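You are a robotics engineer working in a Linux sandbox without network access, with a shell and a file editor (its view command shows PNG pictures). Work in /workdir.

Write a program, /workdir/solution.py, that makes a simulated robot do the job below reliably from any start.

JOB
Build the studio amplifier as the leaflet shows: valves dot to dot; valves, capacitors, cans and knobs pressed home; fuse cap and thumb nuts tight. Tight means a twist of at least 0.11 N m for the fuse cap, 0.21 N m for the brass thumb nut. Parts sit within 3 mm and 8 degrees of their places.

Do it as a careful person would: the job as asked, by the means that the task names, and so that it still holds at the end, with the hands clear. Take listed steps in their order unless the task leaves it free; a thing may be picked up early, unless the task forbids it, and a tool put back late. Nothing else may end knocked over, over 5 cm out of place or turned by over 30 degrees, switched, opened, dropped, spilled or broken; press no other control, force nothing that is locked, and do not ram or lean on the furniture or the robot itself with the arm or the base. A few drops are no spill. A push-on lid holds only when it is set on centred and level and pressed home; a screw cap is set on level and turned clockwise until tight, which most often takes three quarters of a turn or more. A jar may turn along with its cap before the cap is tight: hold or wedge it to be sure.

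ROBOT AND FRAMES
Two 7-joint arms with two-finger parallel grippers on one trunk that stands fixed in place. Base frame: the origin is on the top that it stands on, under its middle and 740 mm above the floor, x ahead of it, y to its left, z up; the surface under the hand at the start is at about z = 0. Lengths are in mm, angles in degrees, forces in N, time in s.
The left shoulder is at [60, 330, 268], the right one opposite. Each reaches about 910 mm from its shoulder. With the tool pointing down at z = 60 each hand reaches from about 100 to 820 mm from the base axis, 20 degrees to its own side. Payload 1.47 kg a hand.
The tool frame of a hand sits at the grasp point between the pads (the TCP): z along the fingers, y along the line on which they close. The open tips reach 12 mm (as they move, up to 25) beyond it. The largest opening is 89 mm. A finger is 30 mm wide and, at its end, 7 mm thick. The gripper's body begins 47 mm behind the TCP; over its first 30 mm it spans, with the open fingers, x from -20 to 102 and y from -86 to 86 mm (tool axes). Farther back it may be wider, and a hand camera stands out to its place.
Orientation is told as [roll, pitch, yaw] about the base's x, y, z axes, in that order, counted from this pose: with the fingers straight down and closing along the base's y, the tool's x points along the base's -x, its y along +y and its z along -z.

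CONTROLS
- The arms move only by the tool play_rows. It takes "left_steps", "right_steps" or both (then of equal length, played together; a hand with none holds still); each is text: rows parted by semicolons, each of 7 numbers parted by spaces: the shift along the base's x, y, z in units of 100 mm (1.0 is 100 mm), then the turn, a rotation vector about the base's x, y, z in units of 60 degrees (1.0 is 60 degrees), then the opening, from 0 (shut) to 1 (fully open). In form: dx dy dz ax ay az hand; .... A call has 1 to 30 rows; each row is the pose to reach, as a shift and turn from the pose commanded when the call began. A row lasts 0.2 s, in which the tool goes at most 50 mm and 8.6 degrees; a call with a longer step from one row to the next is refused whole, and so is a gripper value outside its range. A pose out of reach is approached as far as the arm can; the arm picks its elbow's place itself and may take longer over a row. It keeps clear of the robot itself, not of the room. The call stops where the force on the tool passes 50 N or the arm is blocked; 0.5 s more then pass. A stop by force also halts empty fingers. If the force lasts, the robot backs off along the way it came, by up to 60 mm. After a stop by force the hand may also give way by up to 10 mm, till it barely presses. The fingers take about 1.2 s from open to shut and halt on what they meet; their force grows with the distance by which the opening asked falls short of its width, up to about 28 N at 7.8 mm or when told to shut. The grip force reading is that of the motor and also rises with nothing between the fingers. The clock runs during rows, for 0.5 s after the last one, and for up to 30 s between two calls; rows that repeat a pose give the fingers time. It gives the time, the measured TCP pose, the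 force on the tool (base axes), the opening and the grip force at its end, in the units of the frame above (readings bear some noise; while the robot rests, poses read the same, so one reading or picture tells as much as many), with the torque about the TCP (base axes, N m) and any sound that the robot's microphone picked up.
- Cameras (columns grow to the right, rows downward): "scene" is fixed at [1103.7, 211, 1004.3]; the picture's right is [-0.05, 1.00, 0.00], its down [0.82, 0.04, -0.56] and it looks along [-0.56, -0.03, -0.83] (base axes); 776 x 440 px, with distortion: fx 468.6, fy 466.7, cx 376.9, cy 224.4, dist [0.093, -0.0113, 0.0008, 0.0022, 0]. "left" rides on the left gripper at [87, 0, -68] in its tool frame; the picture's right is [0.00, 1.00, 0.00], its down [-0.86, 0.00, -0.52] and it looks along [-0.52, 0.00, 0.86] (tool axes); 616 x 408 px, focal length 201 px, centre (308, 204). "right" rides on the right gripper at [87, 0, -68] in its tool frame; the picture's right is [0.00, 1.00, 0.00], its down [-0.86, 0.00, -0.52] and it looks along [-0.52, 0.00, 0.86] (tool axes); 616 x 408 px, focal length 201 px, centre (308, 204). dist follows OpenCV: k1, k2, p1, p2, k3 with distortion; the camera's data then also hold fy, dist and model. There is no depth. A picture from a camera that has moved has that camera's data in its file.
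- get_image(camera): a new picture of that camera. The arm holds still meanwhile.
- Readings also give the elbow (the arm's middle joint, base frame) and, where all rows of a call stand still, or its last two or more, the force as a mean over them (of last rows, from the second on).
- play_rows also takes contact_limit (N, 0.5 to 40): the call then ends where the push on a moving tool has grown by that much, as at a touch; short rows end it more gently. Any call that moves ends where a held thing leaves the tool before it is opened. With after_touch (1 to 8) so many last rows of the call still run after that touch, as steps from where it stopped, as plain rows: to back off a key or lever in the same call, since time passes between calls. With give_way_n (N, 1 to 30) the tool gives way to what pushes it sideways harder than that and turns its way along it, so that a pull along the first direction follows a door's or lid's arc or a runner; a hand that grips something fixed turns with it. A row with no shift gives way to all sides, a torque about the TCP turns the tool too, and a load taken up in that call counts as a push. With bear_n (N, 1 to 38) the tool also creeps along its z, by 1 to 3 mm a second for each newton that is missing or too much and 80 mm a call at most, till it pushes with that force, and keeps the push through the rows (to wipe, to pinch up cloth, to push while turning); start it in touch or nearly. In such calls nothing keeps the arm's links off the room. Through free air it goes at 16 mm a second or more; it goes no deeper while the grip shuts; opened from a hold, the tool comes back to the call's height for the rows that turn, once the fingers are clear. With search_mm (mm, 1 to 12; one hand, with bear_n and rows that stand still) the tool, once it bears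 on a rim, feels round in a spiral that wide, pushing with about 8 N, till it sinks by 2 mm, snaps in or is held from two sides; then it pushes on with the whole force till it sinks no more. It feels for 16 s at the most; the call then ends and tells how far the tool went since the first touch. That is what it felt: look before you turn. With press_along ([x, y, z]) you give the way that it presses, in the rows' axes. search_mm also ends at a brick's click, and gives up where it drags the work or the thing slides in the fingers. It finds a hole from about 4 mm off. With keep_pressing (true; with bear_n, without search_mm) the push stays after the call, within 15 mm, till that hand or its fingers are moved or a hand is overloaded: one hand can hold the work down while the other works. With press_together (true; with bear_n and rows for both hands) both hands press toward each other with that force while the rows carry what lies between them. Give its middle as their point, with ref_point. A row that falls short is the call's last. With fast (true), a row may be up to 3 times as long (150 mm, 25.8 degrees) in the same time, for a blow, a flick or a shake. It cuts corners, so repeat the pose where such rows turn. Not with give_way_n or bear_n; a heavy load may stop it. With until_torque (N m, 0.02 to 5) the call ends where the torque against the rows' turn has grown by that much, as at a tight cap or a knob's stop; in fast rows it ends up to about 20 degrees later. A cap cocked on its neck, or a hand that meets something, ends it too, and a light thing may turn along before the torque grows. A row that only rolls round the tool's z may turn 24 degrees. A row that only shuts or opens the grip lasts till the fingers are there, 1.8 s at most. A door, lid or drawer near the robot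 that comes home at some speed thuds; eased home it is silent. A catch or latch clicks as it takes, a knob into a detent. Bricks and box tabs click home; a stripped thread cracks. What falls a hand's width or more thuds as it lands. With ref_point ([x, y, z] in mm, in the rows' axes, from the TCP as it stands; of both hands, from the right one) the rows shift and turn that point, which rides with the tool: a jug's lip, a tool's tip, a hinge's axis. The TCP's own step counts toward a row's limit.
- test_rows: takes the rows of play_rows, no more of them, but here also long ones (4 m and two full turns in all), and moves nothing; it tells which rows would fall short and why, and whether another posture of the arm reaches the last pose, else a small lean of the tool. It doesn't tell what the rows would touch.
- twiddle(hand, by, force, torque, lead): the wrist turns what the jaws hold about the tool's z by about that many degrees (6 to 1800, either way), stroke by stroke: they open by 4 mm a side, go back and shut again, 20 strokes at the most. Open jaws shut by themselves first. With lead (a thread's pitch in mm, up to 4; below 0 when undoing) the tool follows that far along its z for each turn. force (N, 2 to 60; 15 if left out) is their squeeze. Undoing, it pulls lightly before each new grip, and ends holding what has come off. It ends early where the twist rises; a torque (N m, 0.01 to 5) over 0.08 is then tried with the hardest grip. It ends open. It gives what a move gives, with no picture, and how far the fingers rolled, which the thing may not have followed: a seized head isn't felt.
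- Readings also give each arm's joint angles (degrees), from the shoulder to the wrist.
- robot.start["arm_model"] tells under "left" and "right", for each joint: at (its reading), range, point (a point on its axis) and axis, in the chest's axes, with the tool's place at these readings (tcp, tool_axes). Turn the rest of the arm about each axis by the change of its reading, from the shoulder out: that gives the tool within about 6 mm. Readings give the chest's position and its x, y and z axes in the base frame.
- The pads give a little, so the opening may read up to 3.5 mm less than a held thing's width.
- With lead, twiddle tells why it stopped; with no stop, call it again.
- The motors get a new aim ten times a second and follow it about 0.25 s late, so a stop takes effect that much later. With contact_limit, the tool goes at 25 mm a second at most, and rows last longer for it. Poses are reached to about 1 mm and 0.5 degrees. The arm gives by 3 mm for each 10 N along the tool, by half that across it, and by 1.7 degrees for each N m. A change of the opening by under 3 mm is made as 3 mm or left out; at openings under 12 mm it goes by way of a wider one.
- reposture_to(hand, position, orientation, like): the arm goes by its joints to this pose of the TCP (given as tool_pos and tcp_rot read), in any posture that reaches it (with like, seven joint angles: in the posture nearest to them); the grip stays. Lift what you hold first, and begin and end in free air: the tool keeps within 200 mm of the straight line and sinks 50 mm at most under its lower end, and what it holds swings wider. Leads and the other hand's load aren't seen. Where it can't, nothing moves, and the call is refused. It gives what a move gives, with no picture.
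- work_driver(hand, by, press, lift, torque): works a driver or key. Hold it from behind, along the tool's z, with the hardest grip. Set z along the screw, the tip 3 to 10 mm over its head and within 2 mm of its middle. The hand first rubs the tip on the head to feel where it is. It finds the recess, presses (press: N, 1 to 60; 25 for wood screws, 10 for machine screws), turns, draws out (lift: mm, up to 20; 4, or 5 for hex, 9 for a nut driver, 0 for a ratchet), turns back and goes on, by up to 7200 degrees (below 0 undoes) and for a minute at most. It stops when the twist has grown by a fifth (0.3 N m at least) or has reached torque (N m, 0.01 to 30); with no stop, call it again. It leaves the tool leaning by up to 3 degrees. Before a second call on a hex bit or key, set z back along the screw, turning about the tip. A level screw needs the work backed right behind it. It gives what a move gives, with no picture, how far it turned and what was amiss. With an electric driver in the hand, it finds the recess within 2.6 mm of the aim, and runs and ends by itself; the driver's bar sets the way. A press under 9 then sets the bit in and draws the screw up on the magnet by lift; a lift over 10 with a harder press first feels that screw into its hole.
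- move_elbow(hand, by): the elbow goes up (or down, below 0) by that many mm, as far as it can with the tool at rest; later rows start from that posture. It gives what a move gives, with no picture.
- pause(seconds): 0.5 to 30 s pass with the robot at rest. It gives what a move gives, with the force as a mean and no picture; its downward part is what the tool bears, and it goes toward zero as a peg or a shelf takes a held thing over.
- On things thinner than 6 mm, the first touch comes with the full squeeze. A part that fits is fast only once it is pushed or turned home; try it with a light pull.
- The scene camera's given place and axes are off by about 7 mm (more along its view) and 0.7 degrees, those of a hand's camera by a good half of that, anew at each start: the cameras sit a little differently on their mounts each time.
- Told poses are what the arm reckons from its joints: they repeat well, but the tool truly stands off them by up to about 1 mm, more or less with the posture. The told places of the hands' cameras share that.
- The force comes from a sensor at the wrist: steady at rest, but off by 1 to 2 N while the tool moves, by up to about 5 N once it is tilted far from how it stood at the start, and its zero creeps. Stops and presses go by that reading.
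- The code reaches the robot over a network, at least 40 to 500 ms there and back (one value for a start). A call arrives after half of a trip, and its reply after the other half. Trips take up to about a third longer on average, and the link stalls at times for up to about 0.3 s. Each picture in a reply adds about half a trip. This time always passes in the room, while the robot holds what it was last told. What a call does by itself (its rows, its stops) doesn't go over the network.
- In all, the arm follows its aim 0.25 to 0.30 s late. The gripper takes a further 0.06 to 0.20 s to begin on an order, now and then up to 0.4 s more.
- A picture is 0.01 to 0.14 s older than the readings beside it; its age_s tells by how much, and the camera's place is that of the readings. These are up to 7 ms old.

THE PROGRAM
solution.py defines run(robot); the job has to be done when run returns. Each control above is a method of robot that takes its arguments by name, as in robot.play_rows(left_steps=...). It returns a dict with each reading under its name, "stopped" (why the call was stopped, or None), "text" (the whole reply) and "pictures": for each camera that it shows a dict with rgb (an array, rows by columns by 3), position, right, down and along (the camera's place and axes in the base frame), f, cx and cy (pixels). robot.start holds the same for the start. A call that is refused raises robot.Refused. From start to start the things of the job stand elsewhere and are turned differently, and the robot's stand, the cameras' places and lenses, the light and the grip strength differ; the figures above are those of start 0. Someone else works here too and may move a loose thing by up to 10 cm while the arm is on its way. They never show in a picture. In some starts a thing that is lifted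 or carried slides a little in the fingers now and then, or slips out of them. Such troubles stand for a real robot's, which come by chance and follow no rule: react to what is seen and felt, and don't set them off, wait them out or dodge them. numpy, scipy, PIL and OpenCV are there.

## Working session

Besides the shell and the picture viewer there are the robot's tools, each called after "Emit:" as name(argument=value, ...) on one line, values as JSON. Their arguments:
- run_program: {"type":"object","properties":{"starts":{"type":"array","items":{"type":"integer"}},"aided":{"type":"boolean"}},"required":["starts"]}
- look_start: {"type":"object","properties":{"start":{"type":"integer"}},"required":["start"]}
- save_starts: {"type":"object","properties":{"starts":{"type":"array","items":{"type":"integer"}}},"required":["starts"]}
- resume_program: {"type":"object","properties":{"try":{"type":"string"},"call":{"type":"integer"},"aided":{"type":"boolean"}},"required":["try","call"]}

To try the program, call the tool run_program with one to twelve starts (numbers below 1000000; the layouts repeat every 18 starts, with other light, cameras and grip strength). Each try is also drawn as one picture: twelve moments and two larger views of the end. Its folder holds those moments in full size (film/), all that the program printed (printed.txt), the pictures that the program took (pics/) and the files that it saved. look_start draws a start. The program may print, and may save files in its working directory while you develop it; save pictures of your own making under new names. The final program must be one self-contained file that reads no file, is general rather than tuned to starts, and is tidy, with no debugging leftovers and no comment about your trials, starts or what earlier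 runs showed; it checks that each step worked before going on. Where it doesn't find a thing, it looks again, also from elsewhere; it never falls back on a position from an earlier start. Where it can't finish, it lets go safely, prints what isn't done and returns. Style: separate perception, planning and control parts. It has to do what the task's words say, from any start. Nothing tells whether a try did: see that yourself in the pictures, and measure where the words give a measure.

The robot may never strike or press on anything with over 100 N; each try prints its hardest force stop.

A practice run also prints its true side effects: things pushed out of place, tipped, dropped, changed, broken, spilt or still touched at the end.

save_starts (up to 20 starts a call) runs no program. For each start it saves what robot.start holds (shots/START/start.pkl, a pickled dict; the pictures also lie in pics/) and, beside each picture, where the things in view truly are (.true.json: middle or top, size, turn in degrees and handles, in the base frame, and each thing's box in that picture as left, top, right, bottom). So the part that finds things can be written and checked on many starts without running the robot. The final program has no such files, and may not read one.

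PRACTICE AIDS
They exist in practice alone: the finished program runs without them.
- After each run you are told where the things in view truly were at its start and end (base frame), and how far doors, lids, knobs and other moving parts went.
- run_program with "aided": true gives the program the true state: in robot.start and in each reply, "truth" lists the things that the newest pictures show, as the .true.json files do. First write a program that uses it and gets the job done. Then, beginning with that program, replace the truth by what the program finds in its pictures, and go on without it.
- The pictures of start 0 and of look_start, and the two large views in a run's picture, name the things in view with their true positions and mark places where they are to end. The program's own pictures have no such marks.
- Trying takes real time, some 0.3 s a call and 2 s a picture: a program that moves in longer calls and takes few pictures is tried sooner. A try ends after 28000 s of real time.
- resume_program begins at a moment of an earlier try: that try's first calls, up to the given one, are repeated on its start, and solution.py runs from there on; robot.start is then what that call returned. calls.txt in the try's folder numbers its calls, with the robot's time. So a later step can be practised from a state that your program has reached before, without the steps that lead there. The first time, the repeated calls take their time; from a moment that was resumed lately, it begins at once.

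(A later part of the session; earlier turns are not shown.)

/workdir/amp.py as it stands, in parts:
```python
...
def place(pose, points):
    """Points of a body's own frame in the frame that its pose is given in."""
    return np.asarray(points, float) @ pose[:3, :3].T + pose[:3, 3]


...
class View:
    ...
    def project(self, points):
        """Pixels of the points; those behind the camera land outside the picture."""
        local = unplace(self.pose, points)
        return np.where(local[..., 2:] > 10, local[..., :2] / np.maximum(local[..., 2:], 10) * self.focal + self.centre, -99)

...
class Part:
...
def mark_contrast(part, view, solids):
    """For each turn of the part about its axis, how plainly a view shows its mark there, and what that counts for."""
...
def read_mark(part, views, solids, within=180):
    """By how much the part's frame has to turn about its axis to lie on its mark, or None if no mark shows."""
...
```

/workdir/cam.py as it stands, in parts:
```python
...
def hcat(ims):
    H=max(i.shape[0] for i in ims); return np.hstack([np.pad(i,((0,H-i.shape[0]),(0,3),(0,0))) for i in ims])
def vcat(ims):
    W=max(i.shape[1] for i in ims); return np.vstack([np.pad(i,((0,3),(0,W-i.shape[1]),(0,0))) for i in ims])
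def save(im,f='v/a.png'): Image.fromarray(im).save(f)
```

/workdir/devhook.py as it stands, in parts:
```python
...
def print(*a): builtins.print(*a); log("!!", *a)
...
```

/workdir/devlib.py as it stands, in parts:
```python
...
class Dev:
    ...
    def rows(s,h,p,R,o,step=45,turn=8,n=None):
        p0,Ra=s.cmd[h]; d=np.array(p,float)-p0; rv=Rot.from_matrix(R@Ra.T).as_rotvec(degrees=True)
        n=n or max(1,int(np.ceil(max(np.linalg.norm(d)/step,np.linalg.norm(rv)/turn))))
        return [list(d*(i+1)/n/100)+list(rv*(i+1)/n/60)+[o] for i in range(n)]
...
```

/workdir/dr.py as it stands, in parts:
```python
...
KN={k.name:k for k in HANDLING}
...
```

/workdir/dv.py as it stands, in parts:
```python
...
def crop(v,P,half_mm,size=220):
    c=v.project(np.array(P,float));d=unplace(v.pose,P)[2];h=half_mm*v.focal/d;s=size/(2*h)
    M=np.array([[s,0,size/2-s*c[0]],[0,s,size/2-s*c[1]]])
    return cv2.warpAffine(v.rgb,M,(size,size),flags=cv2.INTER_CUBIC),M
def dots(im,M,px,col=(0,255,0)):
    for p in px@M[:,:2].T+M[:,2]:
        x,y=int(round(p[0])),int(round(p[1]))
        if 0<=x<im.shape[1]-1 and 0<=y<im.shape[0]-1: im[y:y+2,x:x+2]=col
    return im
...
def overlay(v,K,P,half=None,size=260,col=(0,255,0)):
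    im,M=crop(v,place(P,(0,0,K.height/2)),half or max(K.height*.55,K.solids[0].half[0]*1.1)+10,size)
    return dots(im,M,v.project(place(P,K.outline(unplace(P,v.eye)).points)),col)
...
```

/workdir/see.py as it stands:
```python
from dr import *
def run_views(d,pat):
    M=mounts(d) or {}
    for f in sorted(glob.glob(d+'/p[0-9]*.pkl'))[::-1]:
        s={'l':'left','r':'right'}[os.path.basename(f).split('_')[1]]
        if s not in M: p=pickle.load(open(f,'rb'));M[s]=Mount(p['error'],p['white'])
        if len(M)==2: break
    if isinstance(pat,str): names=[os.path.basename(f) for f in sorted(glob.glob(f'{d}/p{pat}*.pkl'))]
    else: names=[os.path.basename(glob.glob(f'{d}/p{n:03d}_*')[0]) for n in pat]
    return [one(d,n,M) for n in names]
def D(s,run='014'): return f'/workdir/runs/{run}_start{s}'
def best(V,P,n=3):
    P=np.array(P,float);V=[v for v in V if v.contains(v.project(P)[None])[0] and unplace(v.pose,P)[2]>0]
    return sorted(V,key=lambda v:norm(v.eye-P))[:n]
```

```bash
cd /workdir; grep -B14 -A16 "something is in" runs/016_start116/log.txt | cut -c1-220; echo; grep -B14 -A10 "no room" runs/016_start119/log.txt | cut -c1-220
```

```text
  #215 t392 r repo1  p[ 179.5 -145.8  400.1] h-15.2 l0.1 F[0.3 0.1 0.1] T[0.0, 0.05, -0.01] w88.8 q[  57  -47    0  126    0  101 -108]
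  #216 t395 r play9 fast p[ 178.9 -145.4  168.7] h-14.8 l0.2 F[0.2 0.2 0. ] T[-0.02, 0.03, 0.01] w47.1 q[  58  -52   -1  167    0   65 -108]
  pic p051_r_overcapacitor.pkl call217
CONFIRM capacitor True 0.70 at[ 179.4 -144.7    7.    45.     0. ] mark -
  #218 t396 r play1  p[ 179.6 -145.3  152.9] h-14.8 l0.0 F[-0.3 -0.1 -0.1] T[0.01, -0.04, 0.0] w47.1
  #219 t399 r play14 conta=6 p[ 180.  -143.9   83.9] h-14.8 l0.1 F[ 0.2  0.4 -0.2] T[-0.06, 0.02, 0.0] w47.1
  #220 t400 r play1  p[ 179.3 -145.1   82.9] h-15.3 l0.1 F[ 0.1  0.3 -0.2] T[-0.04, 0.02, 0.0] w47.1
  #221 t402 r play1  p[ 179.4 -145.1   83. ] h-15.3 l0.1 F[0.1 0.3 0. ] T[-0.04, 0.03, 0.0] w32.1
  #222 t404 r play6  p[ 178.6 -145.4  168.6] h-15.3 l0.1 F[-0.3  0.4 -0.8] T[-0.05, -0.04, -0.01] w32.1 foot92.1
  #223 t407 r play14 fast p[334.7 172.1 274. ] h-15.2 l0.2 F[ 0.   0.3 -1.1] T[-0.03, 0.0, 0.0] w32.1 foot197.5 q[  58   19    4   84   -1   76 -103]
  pic p052_r_highcapacitor.pkl call224
LOAD capacitor True 0.26 slid0 at[335.4 172.  196.8  44.8   0.9] mark - in tool [-0.7  0.3 77.2] [  0.9   0.  -57. ]
LINEUP True 0.70 n470 at[398.8 136.9   0.   45.1   0. ]
  #225 t413 r play28 conta=6 p[336.9 169.  150.7] h-15.0 l0.8 F[ 0.5  0.5 -2.8] T[0.03, 0.01, -0.06] w32.1 foot73.5 ['stopped in row 27: CONTACT']
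!! Setback: something is in the capacitor's way.
RECOVER
  #226 t416 r play9  p[335.9 169.3 278.4] h-14.9 l0.9 F[ 0.3  0.6 -1. ] T[-0.08, 0.05, 0.01] w32.1 foot201.2
  pic p053_r_highcapacitor.pkl call227
LOAD capacitor True 0.26 slid0 at[335.5 170.6 201.2  45.1   0.3] mark - in tool [-0.4  1.  77.2] [  0.7  -0.1 -57. ]
  #228 t419 r play13 fast p[ 331.6 -136.4  169.7] h-14.9 l0.6 F[-0.2  0.3 -0.6] T[-0.04, -0.04, 0.0] w32.1 foot92.5 q[  45  -22  -10  149   -4   54 -126]
  pic p054_r_highcapacitor.pkl call229
LOAD capacitor True 0.26 slid0 at[ 331.2 -135.6   92.6   45.1    0.2] mark - in tool [-0.2  0.9 77.1] [  0.8  -0.  -57. ]
LINEUP True 0.70 n95 at[ 207.7 -116.7    0.    45.1    0. ]
  #230 t423 r play13 conta=6 p[ 332.  -134.7  112.5] h-14.9 l0.6 F[-0.2  0.2  0.4] T[-0.09, 0.05, -0.01] w32.1 foot35.4 ['stopped in row 13: CONTACT']
  #231 t426 r play13 fast p[158.4 -26.  169.4] h-14.9 l0.9 F[ 0.4 -0.1 -0.8] T[0.02, 0.06, 0.0] w32.1 foot92.3 q[  58  -26   14  151    8   54 -100]
  pic p055_r_highcapacitor.pkl call232
LOAD capacitor True 0.25 slid0 at[157.1 -25.   91.7  45.1   0.6] mark - in tool [ 0.3  0.7 77.7] [  0.3  -0.1 -57. ]
LINEUP True 0.70 n128 at[ 207.3 -117.4    0.    44.8    0. ]
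  #233 t430 r play13 conta=6 p[159.5 -25.8 112.5] h-15.5 l0.4 F[-0.1 -0.4  0.5] T[-0.04, 0.0, 0.01] w32.1 foot34.8 ['stopped in row 13: CONTACT']
  #234 t433 r play11 fast p[ 179.2 -146.8  168.9] h-15.2 l0.6 F[ 0.3  0.  -0.7] T[0.0, 0.05, 0.01] w32.1 foot91.2 q[  54  -52    2  167    2   66 -110]
  pic p056_r_highcapacitor.pkl call235

  #476 t856 r play6 fast p[122.7  80.8 166.2] h6.3 l0.2 F[-0.6 -0.1  0.9] T[0.02, -0.11, 0.01] w50.3 q[  95   -6  -13  134   -2   52 -104]
  pic p110_r_overrectifiervalve.pkl call477
CONFIRM rectifier valve True 0.37 at[ 122.6   81.9   -0.1 -143.8    0. ] mark None
  #478 t857 r play1  p[121.9  82.7 152.2] h6.2 l0.4 F[-0.3  0.1  1.1] T[-0.01, -0.05, 0.0] w50.3
  #479 t861 r play15 conta=6 p[123.6  81.5  82.4] h6.2 l0.2 F[-0.7  0.1  0.8] T[-0.01, -0.12, 0.0] w50.3
  #480 t862 r play1  p[122.1  82.4  82.9] h6.2 l0.2 F[-0.6  0.1  0.7] T[-0.02, -0.1, 0.0] w50.3
  #481 t863 r play1  p[122.4  80.9  81.3] h6.2 l0.2 F[-0.4 -0.1  0.8] T[0.01, -0.07, 0.01] w50.3
  #482 t864 r play1  p[122.4  81.1  81.5] h6.2 l0.3 F[-0.6  0.2  1.1] T[0.01, -0.1, 0.0] w35.5
  #483 t866 r play6  p[122.3  81.2 166.6] h6.2 l0.3 F[-0.4  0.   0.6] T[0.0, -0.08, 0.01] w35.5 foot84.4
  #484 t869 r play12 fast p[306.7 101.9 279.9] h-131.0 l0.2 F[-0.3  0.2  0.5] T[-0.04, -0.06, 0.01] w35.2 foot197.7 q[ 76   4 -16 104   1  72  10]
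  #485 t870 r play3 fast p[357.8  93.9 280.3] h-165.1 l0.2 F[-0.7  0.1  0.4] T[-0.01, -0.14, 0.0] w35.2 foot198.1 q[ 79   8 -26  99   4  73  37]
  pic p111_r_highrectifiervalve.pkl call486
LOAD rectifier valve True 0.31 slid1 at[358.9  93.4 194.8  52.4   0.3] mark 7.5 in tool [ 0.6  0.9 85.5] [  0.4  -0.3 -57. ]
LINEUP True 0.63 n417 at[399.4 138.7   0.   44.9   0. ]
!! Setback: there is no room to put the rectifier valve in as it is held.
RECOVER
  #487 t871 r play1  p[356.8  93.8 284.9] h-165.0 l0.2 F[-0.8  0.3  0.2] T[-0.04, -0.14, 0.0] w35.2 foot199.5
  pic p112_r_highrectifiervalve.pkl call488
LOAD rectifier valve True 0.31 slid0 at[358.   93.1 199.4  52.8   0.4] mark 0.6 in tool [ 0.6  1.2 85.5] [  0.4  -0.4 -57. ]
  #489 t874 r play10 fast p[182.3  11.8 190.9] h-162.9 l0.4 F[-0.6  0.2  0.5] T[-0.03, -0.1, 0.01] w35.2 foot105.4 q[ 85 -19 -14 142  -6  56  58]
  pic p113_r_highrectifiervalve.pkl call490
LOAD rectifier valve True 0.37 slid0 at[183.5  11.5 105.3  54.1   0.3] mark -1.0 in tool [ 0.7  1.1 85.6] [  0.   -0.2 -57. ]
  #491 t878 r play16 conta=6 p[182.   12.4 114.1] h-162.4 l0.4 F[-0.5  0.   0.6] T[-0.01, -0.09, 0.01] w35.2 foot28.5
  pic p114_r_hoverrectifiervalve.pkl call492
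LOAD rectifier valve True 0.35 slid0 at[183.8  12.2  29.   53.7   0.1] mark -2.8 in tool [ 1.2  1.2 85.1] [  0.2  -0.2 -57. ]
```

```bash
cd /workdir; export OMP_NUM_THREADS=1 OPENBLAS_NUM_THREADS=1; grep -A60 "something is in" runs/016_start116/log.txt | tail -45 | grep -v "pic p" | cut -c1-170; cat > t.py <<'EOF'
from see import *
d=D(116,'016');V=run_views(d,[52,53,54,55]);ims=[]
for v in V:
    K=KN[v.p['load'][0]];P=v.p['load'][1];ims.append(overlay(v,K,P,70,380))
d=D(114,'016');W=run_views(d,'*pins');v=W[0];K=KN[v.p['held'][0][0]];P=v.p['held'][0][1]
im,M=crop(v,place(P,30*Z),50,380);im2=dots(im.copy(),M,v.project(place(P,K.mark.light)));im2=dots(im2,M,v.project(place(P,K.mark.dark)),(255,255,0))
c,w=mark_contrast(Part(K,P),v,[]);print(np.round(c[::10],2),np.round(w[::10],2))
save(vcat([hcat(ims),hcat([v.rgb,im,im2])]))
EOF
python3 t.py
```

```text
LOAD capacitor True 0.29 slid0 at[ 179.  -146.5   92.    44.8    0.4] mark - in tool [-0.5  0.4 76.9] [  0.9   0.  -57. ]
LINEUP True 0.86 n144 at[ 207.2 -116.9    0.    45.     0. ]
  #236 t437 r play13 conta=6 p[ 179.5 -144.9  112.5] h-14.7 l0.5 F[ 0.2 -0.1  0.4] T[0.04, -0.09, -0.01] w32.1 foot35.6 ['stopped in row 13: CONTACT']
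  #237 t438 r play3 fast p[ 179.8 -145.9  169.2] h-14.7 l1.3 F[ 0.1  0.2 -1. ] T[-0.02, 0.01, 0.0] w32.1 foot92.3 q[  55  -52    1  167    2   66 -111]
  #238 t442 r play22 conta=3 p[ 180.4 -145.3  112.6] h-15.2 l1.3 F[-0.1 -0.6  0.4] T[0.0, 0.01, 0.0] w32.1 foot35.7 ['stopped in row 16: CONTACT']
  #239 t443 r play1  p[ 179.6 -145.3  112.4] h-15.2 l1.3 F[ 0.   0.2 -0.4] T[-0.03, 0.0, 0.01] w43.5
  #240 t444 r play5  p[ 179.6 -145.8  197. ] h-15.2 l0.9 F[-0.2  0.6 -0.2] T[-0.08, -0.02, 0.01] w43.5
STOCK () []
  #241 t447 r play9 fast p[ 178.4 -142.8  194. ] h-57.8 l34.9 F[ 0.1 -0.1 -0.1] T[0.01, 0.0, -0.01] w88.5 q[ 36 -37  41 151  -5  80 -54]
  #243 t449 r play6 fast p[ 179.4 -143.2  400. ] h-58.0 l0.2 F[ 0.1  0.4 -0.1] T[-0.06, 0.01, 0.0] w88.5 q[ 39 -48   9 126   7 102 -75]
  #244 t451 r repo1  p[ 177.5 -144.8  399.7] h3.2 l0.2 F[ 0.1  0.3 -0.1] T[-0.05, 0.01, -0.01] w88.5 q[  58  -47    0  126    0  101 -125]
  #245 t453 r play9 fast p[ 177.6 -144.7  193.3] h2.9 l35.4 F[ 0.6 -0.2 -0.3] T[0.03, 0.05, 0.0] w88.5 q[  67  -73   28  176   -8   65 -102]
  #247 t456 r play10 fast p[ 180.4 -144.4  230.4] h-135.9 l35.0 F[-0.3  0.9  0. ] T[-0.1, -0.04, 0.07] w88.5 q[ -3 -29  48 134  16 102 -11]
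  #248 t458 r play6 fast p[ 181.3 -145.6  193.7] h-187.7 l34.9 F[-0.3  0.8  0.3] T[-0.09, -0.06, 0.07] w88.5 q[-15 -37  42 148  36  98  15]
EXAMINE capacitor True 0.54 at[ 179.2 -145.2  105.    44.8  180. ] [ 179.2 -145.2  105.    44.8  180. ] mark -
STEP capacitor (-22, 68) cpu46
GRASP capacitor right from tilt0 [ 278.6 -187.9   49.5] spin-110 pitch0 cost2.3 open47 socket
  #250 t461 r play6 fast p[ 181.1 -145.8  400. ] h-187.8 l0.3 F[-0.1  0.4 -0.5] T[-0.05, 0.0, 0.0] w88.5 q[-10 -61  27 124  25 112  22]
  #251 t464 r repo1  p[ 278.7 -187.5  400.4] h-65.1 l0.2 F[ 0.3  0.4 -0.4] T[-0.05, 0.04, 0.0] w88.5 q[ 33 -39   0 122   0  97 -82]
  #252 t467 r play9 fast p[ 277.9 -188.5  168.4] h-65.0 l0.3 F[-0.1  0.3 -0.3] T[-0.03, -0.01, 0.0] w46.8 q[ 34 -40  -1 161   0  59 -82]
CONFIRM capacitor True 0.68 at[ 278.5 -187.     7.    45.     0. ] mark -
  #254 t468 r play1  p[ 278.8 -186.7  153.3] h-64.9 l0.2 F[0.2 0.  0. ] T[0.0, 0.04, 0.0] w46.8
  #255 t471 r play14 conta=6 p[ 278.9 -187.3   83. ] h-64.9 l0.3 F[ 0.1  0.1 -0.6] T[-0.01, 0.03, 0.0] w46.8
  #256 t472 r play1  p[ 278.9 -187.    83.4] h-64.9 l0.3 F[-0.3  0.5  1. ] T[-0.06, 0.03, 0.0] w31.5
  #257 t474 r play6  p[ 278.  -187.5  168.8] h-65.0 l0.3 F[ 0.2  0.4 -1.1] T[-0.05, 0.04, 0.0] w31.5 foot92.3
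  #258 t478 r play15 fast p[335.9 169.8 273.8] h-64.9 l0.2 F[-0.1  0.5 -1. ] T[-0.06, -0.01, 0.0] w31.5 foot197.3 q[ 47  20  17  85  -6  76 -50]
LOAD capacitor True 0.66 slid0 at[336.3 169.1 198.1  45.1   1. ] mark - in tool [-0.6  0.  75.7] [  0.8   0.2 -57. ]
LINEUP True 0.70 n467 at[398.9 137.3   0.   45.1   0. ]
  #260 t485 r play28 conta=6 p[335.5 169.  134.2] h-64.9 l0.7 F[ 0.   0.4 -1. ] T[-0.05, 0.0, 0.0] w31.5 foot58.5
LOAD capacitor True 0.63 slid0 at[335.3 169.2  58.1  45.1   0.1] mark - in tool [-0.6 -0.1 76.1] [  0.7   0.1 -57. ]
LINEUP True 0.60 n342 at[398.7 137.2   0.   45.1   0. ]
  #262 t486 r play1  p[335.3 169.  133.1] h-64.9 l0.7 F[ 0.   0.2 -1.1] T[-0.03, 0.01, 0.0] w31.5 foot57.0
  #263 t487 r play1  p[334.9 169.8 132.3] h-64.9 l0.7 F[ 0.1  0.1 -1. ] T[0.0, 0.03, 0.0] w31.5 foot56.2
  #264 t488 r play8 conta=3 p[335.2 169.8 123.8] h-64.9 l0.8 F[ 0.7  1.5 -1.5] T[0.02, -0.01, -0.02] w31.5 foot47.7 ['stopped in row 5: CONTACT']
  #265 t490 r play4 bear_=8 p[334.9 169.6 120.5] h-64.9 l0.9 F[0.1 0.2 4.6] T[0.03, 0.0, -0.03] w31.5 foot44.4
  #266 t491 r play4 bear_=13 p[334.9 169.4 118.7] h-64.9 l1.1 F[-0.6 -1.1 11. ] T[-0.04, 0.02, -0.05] w31.5 foot42.7
  #267 t492 r play4 bear_=18 p[335.  169.4 114.9] h-65.4 l1.3 F[ 1.4  1.5 11.6] T[0.04, -0.1, 0.03] w31.5 foot38.9 ['heard: snap']
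  #268 t494 r play4 bear_=2 p[335.3 169.9 114.8] h-65.4 l0.8 F[2.7 4.4 0.2] T[0.23, -0.09, 0.03] w31.5 foot38.7
[-0.   -0.16 -0.2   0.15  0.09 -0.22 -0.2  -0.33 -0.08  0.56  0.37 -0.2  -0.2  -0.11 -0.05  0.12  0.14  0.02 -0.04 -0.05 -0.04 -0.02  0.01 -0.   -0.04  0.04  0.13  0.05
 -0.06 -0.03 -0.   -0.03  0.08  0.1  -0.07 -0.11] [0.   0.   0.   0.   0.   0.   0.   0.   0.   0.   0.   0.   0.   0.   0.   0.   0.   0.   0.07 0.22 0.36 0.47 0.56 0.61 0.62 0.6  0.55 0.46 0.35 0.21 0.05 0.   0.
 0.   0.   0.  ]
```

View /workdir/v/a.png

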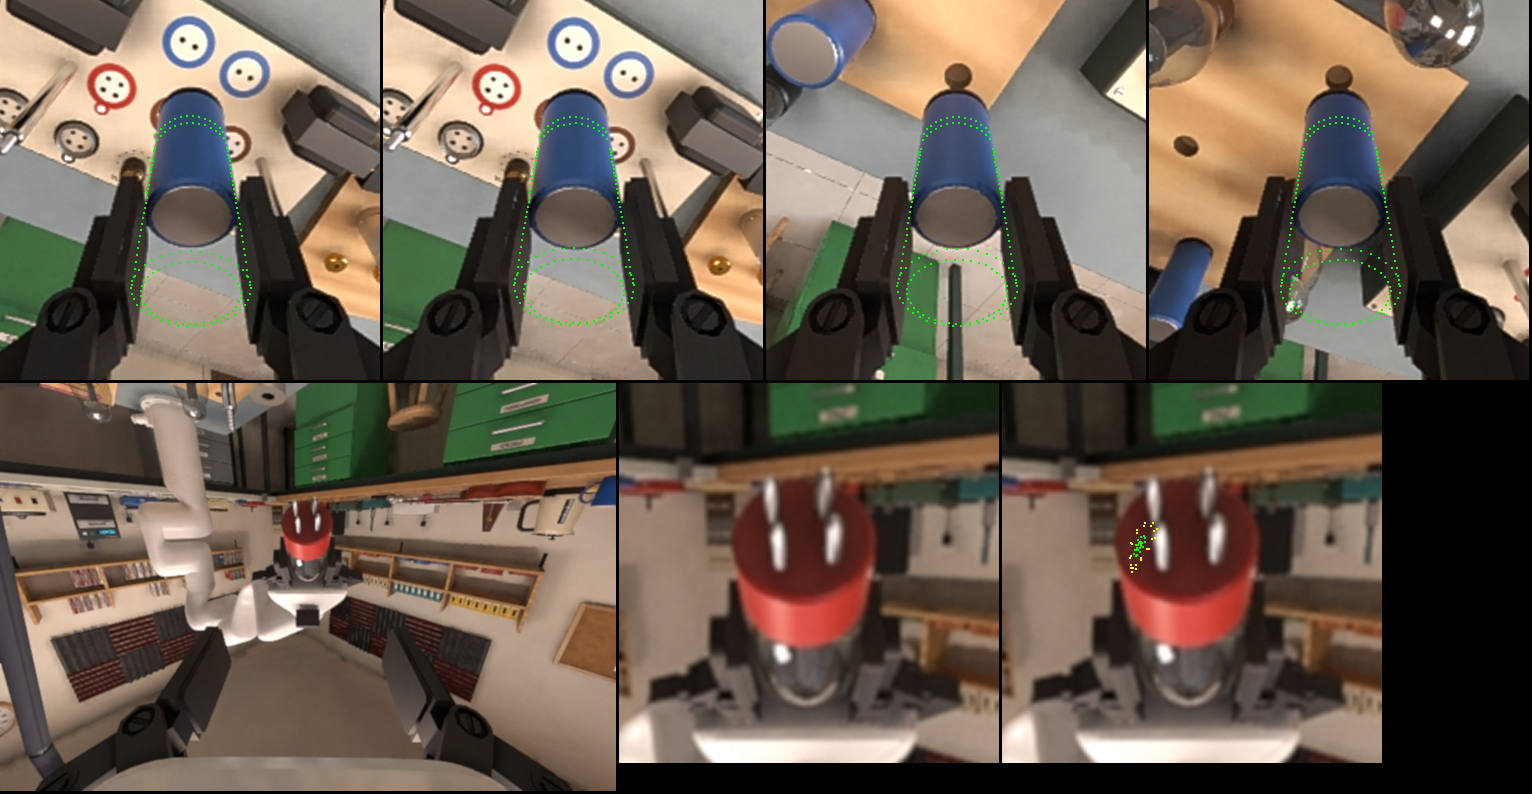

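```bash
cd /workdir; export OMP_NUM_THREADS=1 OPENBLAS_NUM_THREADS=1; grep -v "^  #\|pic p" runs/016_start116/log.txt | grep -A22 "STEP capacitor (34" | cut -c1-170; cat > t.py <<'EOF'
from see import *
d=D(114,'016');W=run_views(d,'*pins');rows=[]
print([v.name for v in W])
for v in W[1:]:
    K=KN[v.p['held'][0][0]];P=v.p['held'][0][1]
    im,M=crop(v,place(P,30*Z),40,380);im2=dots(im.copy(),M,v.project(place(P,K.mark.light)));im2=dots(im2,M,v.project(place(P,K.mark.dark)),(255,255,0))
    c,w=mark_contrast(Part(K,P),v,[]);pl=c*w/(w+.15);print(v.name,pl.max().round(2),pl.argmax(),w[pl.argmax()].round(2),read_mark(Part(K,P),[v],[]))
    rows.append(hcat([im,im2]))
E=run_views(d,'*examinerect*');print([v.name for v in E])
ims=[]
for v in E[-6:]:
    P=[p for k,p in v.p['loose'] if k=='rectifier valve'][0];ims.append(crop(v,place(P,30*Z),45,250)[0])
save(vcat([hcat(rows),hcat(ims)]))
EOF
python3 t.py
```

```text
STEP capacitor (34, 68) cpu46
GRASP capacitor right from tilt180 [ 179.2 -145.2   62.5] spin-100 pitch120 cost16.9 open46 to tilt90 seat16.4 [525.4   3.3]
CONFIRM capacitor True 0.73 at[ 179.  -144.3  105.    44.8  180. ] mark -
LOAD capacitor True 0.60 slid1 at[523.8   1.4 102.4 -45.9  94.7] mark - in tool [22.1 -0.2  1.7] [-46.8   0.1  32.6]
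LOAD capacitor True 0.56 slid0 at[526.    3.5  25.9 -45.1  90.5] mark - in tool [22.3  0.   1.7] [-46.6   0.1  32.8]
EXAMINE capacitor True 0.55 at[459.4 -64.1  16.  -43.4  88.6] [459.4 -64.1  16.  -43.4  88.6] mark -
GRASP capacitor right from tilt89 [488.7 -33.3  17. ] spin-100 pitch60 cost7.5 open46 to tilt0 seat7.0 [ 331.  -134.6]
CONFIRM capacitor True 0.71 at[458.7 -63.3  16.5 -44.8  90.1] mark -
LOAD capacitor True 0.75 slid0 at[ 332.2 -135.6   93.6   25.     1.1] mark - in tool [-59.9   0.1  50.1] [ 49.9  -0.  -27.6]
LINEUP True 0.72 n130 at[ 207.4 -116.5    0.    44.9    0. ]
LOAD capacitor True 0.72 slid0 at[ 331.6 -134.4   29.1   24.8    0.3] mark - in tool [-60.    0.1  49.8] [ 50.   -0.  -27.4]
LINEUP True 0.61 n121 at[ 207.3 -116.7    0.    44.8    0. ]
EXAMINE capacitor True 0.68 at[ 330.6 -134.3    7.    24.8    0. ] [ 330.6 -134.3    7.    24.8    0. ] mark -
GRASP capacitor right from tilt0 [ 330.6 -134.3   49.5] spin30 pitch0 cost0.2 open47 socket
CONFIRM capacitor True 0.50 at[ 329.5 -136.     7.    24.8    0. ] mark -
PINS mark -19.2 at[399.7 155.8 256.1  26.2  55. ]
LOAD capacitor True 0.71 slid0 at[373.4 210.2 198.2  44.8   0.2] mark - in tool [-1.7  0.7 76.2] [ -0.2   0.2 -57. ]
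LINEUP True 0.61 n467 at[398.6 137.2   0.   45.1   0. ]
LOAD capacitor True 0.68 slid0 at[374.  208.8  58.8  44.9   0.1] mark - in tool [-1.4  0.3 75.8] [ -0.1   0.1 -57. ]
LINEUP True 0.42 n372 at[399.1 137.1   0.   44.9   0. ]
STEP driver valve (-135, -68) cpu69
EXAMINE driver valve True 0.52 at[ 306.8 -250.9    0.2   24.9    0. ] [ 306.8 -250.9    0.2   24.9    0. ] mark -20.2
GRASP driver valve right from tilt0 [ 306.8 -250.9   40.2] spin-250 pitch0 cost3.4 open43 socket
['p084_l_pins.pkl', 'p085_l_pins.pkl']
p085_l_pins.pkl 0.21 359 0.56 -0.6504509119670274
['p081_r_examinerectifiervalve.pkl', 'p082_r_examinerectifiervalve.pkl', 'p099_r_examinerectifiervalve.pkl', 'p100_r_examinerectifiervalve.pkl', 'p101_r_examinerectifiervalve.pkl']
```

View /workdir/v/a.png

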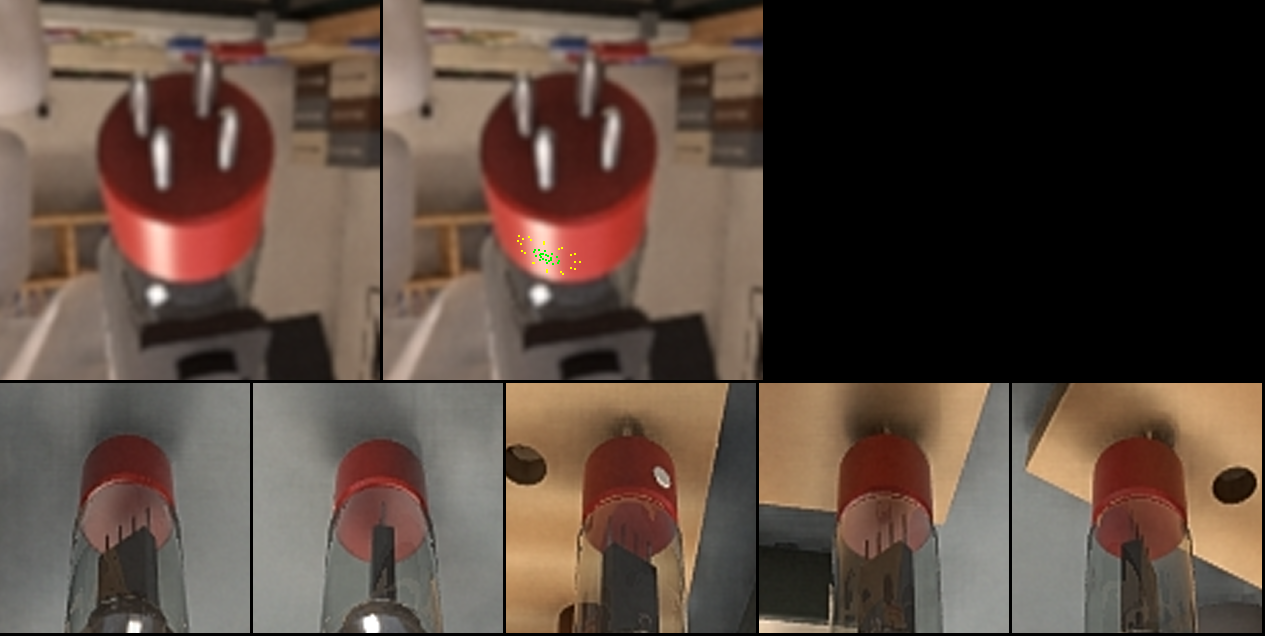

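```bash
cd /workdir && ls && wc -l src/* && cat mk.sh && cat devhook.py
```

```text
amp.py
ba.py
c14.py
cam.py
det.py
detall.sh
devhook.py
devlib.py
dr.py
dv.py
e.py
e1.py
ed.py
ev_held.py
ex.py
exp.py
exp_013.py
fix004.pkl
geo.py
hl.sh
lab.py
labels.pkl
lay.py
lf.py
lg.sh
log.txt
mk.sh
mock.py
mock2.py
mock3.py
mock4.py
mont.py
nf.py
o0.txt
o1.txt
o2.txt
pics
pl.py
plan18.py
prof.py
runs
see.py
shots
solution.py
src
src_009
src_010
src_012
src_013
src_014
src_015
src_015b
src_015pre
src_016
st.py
st2.py
st3.py
st4.py
st5.py
start0
sv.py
t.py
t2.py
t2_.py
tab.py
tr.py
trr.py
two.sh
v
var.py
   204 src/10_geometry.py
    40 src/20_robot_shape.py
   107 src/30_kit.py
   189 src/35_parts.py
   291 src/40_views.py
   332 src/50_finding.py
    70 src/55_bench.py
   210 src/60_planning.py
   412 src/65_grasps.py
   270 src/70_control.py
   207 src/75_scout.py
   323 src/80_fitter.py
    44 src/90_job.py
  2699 total
#!/bin/bash
cat /workdir/src/[0-9]*.py > /workdir/amp.py


# ---- development only
import pickle, time, builtins, traceback, os, re
np.set_printoptions(precision=1, suppress=True, linewidth=200)
LOG = open("log.txt", "w", buffering=1)
T0 = time.process_time()
START = int(re.findall(r"start(\d+)", os.getcwd())[-1]) if re.findall(r"start(\d+)", os.getcwd()) else -1
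def log(*a): builtins.print(*a, file=LOG)
def print(*a): builtins.print(*a); log("!!", *a)
def desc(T): return np.r_[T[:3, 3], bearing(T[:3, 0]), angle_between(T[:3, 2], Z)]
TAG = ["start"]; COUNT = [0]; TRUTH = [None]; CALLS = [0]; LAST = [None]; WORLD = {}
NAMES = {CAPACITOR: "can capacitor", KNOB: "fluted knob", FUSE: "cartridge fuse"}
_call, _view = Hand.call, Hand.view
class TimeUp(Exception): pass
CAP_S = [2600]; BEFORE = [None]
def call(self, control, **kw):
    if self.reading.get("time_s", 0) > CAP_S[0]: raise TimeUp()
    if BEFORE[0]: kw = BEFORE[0](self, control, kw)
    try: rep = _call(self, control, **kw)
    except Setback as e: log("  REFUSED", control, e); raise
    CALLS[0] += 1
    if control == "get_image":
        TRUTH[0] = rep.get("truth"); return rep
    s = self.side; opts = {k: v for k, v in kw.items() if not k.endswith("_steps") and k not in ("hand", "position", "orientation", "like", "press_along")}
    n = kw.get(s + "_steps", "").count(";") + 1
    P = self.pose
    extra = [x.split("; the commanded")[0].replace("the force on the tool changed by as much as was asked", "CONTACT").replace(" (left hand)", "").replace(" (right hand)", "") for x in rep["text"].split("\n") if not x.startswith(("left_", "right_", "time_s", "chest")) and "joints allow" not in x and "stops so far" not in x]
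    o = ",".join(f"{k[:5]}={v}" if v is not True else k for k, v in opts.items())
    log(f"  #{CALLS[0]} t{rep['time_s']:.0f} {s[0]} {control[:4]}{n} {o} p{P[:3,3]} h{heading_of(P):.1f} l{angle_between(P[:3,2],-Z):.1f} F{self.value('contact_force')} T{np.round(self.value('wrist_torque'),2).tolist()} w{self.opening:.1f}" + (f" foot{self.foot_height:.1f}" if self.load else "") + (f" q{self.joints.round().astype(int)}" if kw.get('fast') or control[:4]=='repo' else '') + (f" {extra}" if extra else ""))
    return rep
def view(self, picture=None):
    picture = picture or self.call("get_image", camera=self.side)["pictures"][self.side]
    v = _view(self, picture); COUNT[0] += 1
    p = dict(picture); p.update(tool=(self.pose[:3, 3], self.pose[:3, :3]), width=self.opening, truth=TRUTH[0], side=self.side, error=self.mount.error.copy(), white=self.mount.white.copy())
    b = WORLD.get("bench"); pack = lambda q: (q.kind.name, q.pose.copy())
    p.update(load=self.load and pack(self.held), loose=[pack(q) for q in b.loose], fitted=[pack(q) for q in b.fitted], fixtures=[(f.top, len(f.holes), f.pose.copy()) for f in b.fixtures], held=[pack(h.held) for h in WORLD["arms"].hands.values() if h.load])
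    name = f"p{COUNT[0]:03d}_{self.side[0]}_{TAG[0]}.pkl"; pickle.dump(p, open(name, "wb")); v.name = name; log("  pic", name, f"call{CALLS[0]}")
    return v
Hand.call, Hand.view = call, view
def true_of(part):
    c = [t for t in TRUTH[0] or [] if t["name"] == NAMES.get(part.kind, part.kind.name)]
    return min(c, key=lambda t: norm(np.array(t["centre"]) - part.middle)) if c else None
def err(part):
    t = true_of(part)
    if not t: return f"at{desc(part.pose)}"
    return f"e{part.middle - t['centre']} yaw{wrap(bearing(part.pose[:3, 0]) - t['yaw']):.1f} tilt{angle_between(part.axis, Z):.1f}/{t['tilt']}"
def wrap_method(cls, name, before=None, after=None):
    old = getattr(cls, name)
    def new(self, *a, **k):
        if before: before(self, *a, **k)
        r = old(self, *a, **k)
        if after: after(self, r, *a, **k)
        return r
    setattr(cls, name, new)
def tag(t): TAG[0] = t.replace(" ", "")
def spy(name):
    old = globals()[name]
    def new(*a, **k):
        r = old(*a, **k); WORLD[name] = r; return r
    globals()[name] = new
for n_ in ("fit_part", "fit_closely", "fit_held", "fit_fixture", "read_mark"): spy(n_)
def mk():
    r = WORLD.pop("read_mark", "-"); return f"mark {r if r is None or isinstance(r, str) else round(float(r), 1)}"
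def fixerr(f):
    t = [t for t in TRUTH[0] or [] if "chassis" in t["name"]]
    return f"e{f.pose[:2, 3] - t[0]['centre'][:2]} yaw{bearing(f.pose[:3, 0]) - t[0]['yaw']:.2f}" if t and f.top > 30 else f"at{desc(f.pose)}"
wrap_method(Scout, "__init__", after=lambda s, r, arms, bench: WORLD.update(bench=bench, arms=arms))
wrap_method(Scout, "survey", lambda s, *a: tag("survey"), lambda s, r, *a: [log("FOUND", q.kind.name, f"{q.score:.2f}", q.middle, q.axis if not q.upright else "") for q in s.bench.loose] + [log("FIXTURES", [desc(f.pose) for f in s.bench.fixtures], "missing", [k.name for k in s.bench.missing])])
wrap_method(Scout, "locate_chassis", after=lambda s, r, h, *a, **k: log("CHASSIS", h.side, len(r), f"{WORLD['fit_fixture'].support:.2f}", fixerr(s.bench.chassis), h.mount.error[:3, 3], rotation_vector(h.mount.error[:3, :3])))
wrap_method(Scout, "take_stock", lambda s, *a: (tag("stock"), log("STOCK", a, [k.name for k in s.bench.missing])))
wrap_method(Scout, "examine", lambda s, q: tag("examine" + q.kind.name), lambda s, r, q: log("EXAMINE", q.kind.name, r, f"{WORLD.pop('fit_closely', q).score:.2f}", err(q), desc(q.pose), mk()))
_find = find_parts
def find_parts(wanted, views, *a):
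    t = time.process_time(); r = _find(wanted, views, *a)
    if TAG[0] != "survey": log("SEARCH", len(views), f"cpu{time.process_time() - t:.0f}", [(q.kind.name, round(float(q.score), 2), desc(q.pose)) for q in r])
    return r
wrap_method(Scout, "confirm", after=lambda s, r, q, v: log("CONFIRM", q.kind.name, r, f"{WORLD['fit_part'].score:.2f}", err(q), mk()))
wrap_method(Scout, "check_load", after=lambda s, r, h, v: log("LOAD", h.load.kind.name, r, f"{WORLD['fit_held'][0].score:.2f} slid{int(WORLD['fit_held'][1])}", err(h.held), mk(), "in tool", h.load.pose[:3, 3], h.load.axis * 57))
wrap_method(Scout, "line_up", lambda s, h, f, d, **k: tag(("high" if d > 3 else "hover") + h.load.kind.name), lambda s, r, h, f, d, **k: f.flat or log("LINEUP", r, f"{WORLD['fit_fixture'].support:.2f} n{WORLD['fit_fixture'].count}", fixerr(f.fixture)))
wrap_method(Scout, "read_key", lambda s, h: tag("pins"), lambda s, r, h: log("PINS", mk(), err(h.held)))
wrap_method(Scout, "read_pointer", lambda s, h, k: tag("pointer"), lambda s, r, h, k: log("POINTER", f"{r:.1f}", err(k)))
wrap_method(Fitter, "fit", lambda s, k, at: log(f"STEP {k.name} {at} cpu{time.process_time() - T0:.0f}"))
wrap_method(Fitter, "choose", after=lambda s, r, k, so: (tag("over" + k.name), log("SHOVE", k.name, r[1].side, r[1].start[:3, 3], r[1].end[:3, 3]) if isinstance(r[1], Shove) else log("GRASP", k.name, r[1].side, f"from tilt{angle_between(r[0].axis, Z):.0f} {r[0].middle} spin{heading_of(r[1].grip):.0f} pitch{angle_between(r[1].grip[:3, 2], -Z):.0f} cost{r[1].cost:.1f} open{r[1].opening:.0f}", "socket" if r[1].place is so else f"to tilt{angle_between(r[1].place.axes[:, 2], Z):.0f} seat{r[1].place.seat:.1f} {r[1].place.pose(0)[:2, 3]}")))
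wrap_method(Fitter, "recover", lambda s: log("RECOVER"))
_run = run
def run(robot):
    pickle.dump(robot.start, open("start.pkl", "wb"))
    if "SUBSETS" in globals(): STEPS[:] = [STEPS[i] for i in SUBSETS(START)]
    try: (globals().get("EXPERIMENTS", {}).get(START) or _run)(robot)
    except TimeUp: print("time cap")
    except Exception: log(traceback.format_exc()); raise
wrap_method(Scout, "look_again", lambda s: tag("again"))
wrap_method(Scout, "finds_holder_empty", lambda s, h: tag("holder"), lambda s, r, h: log("HOLDER empty", r))
```

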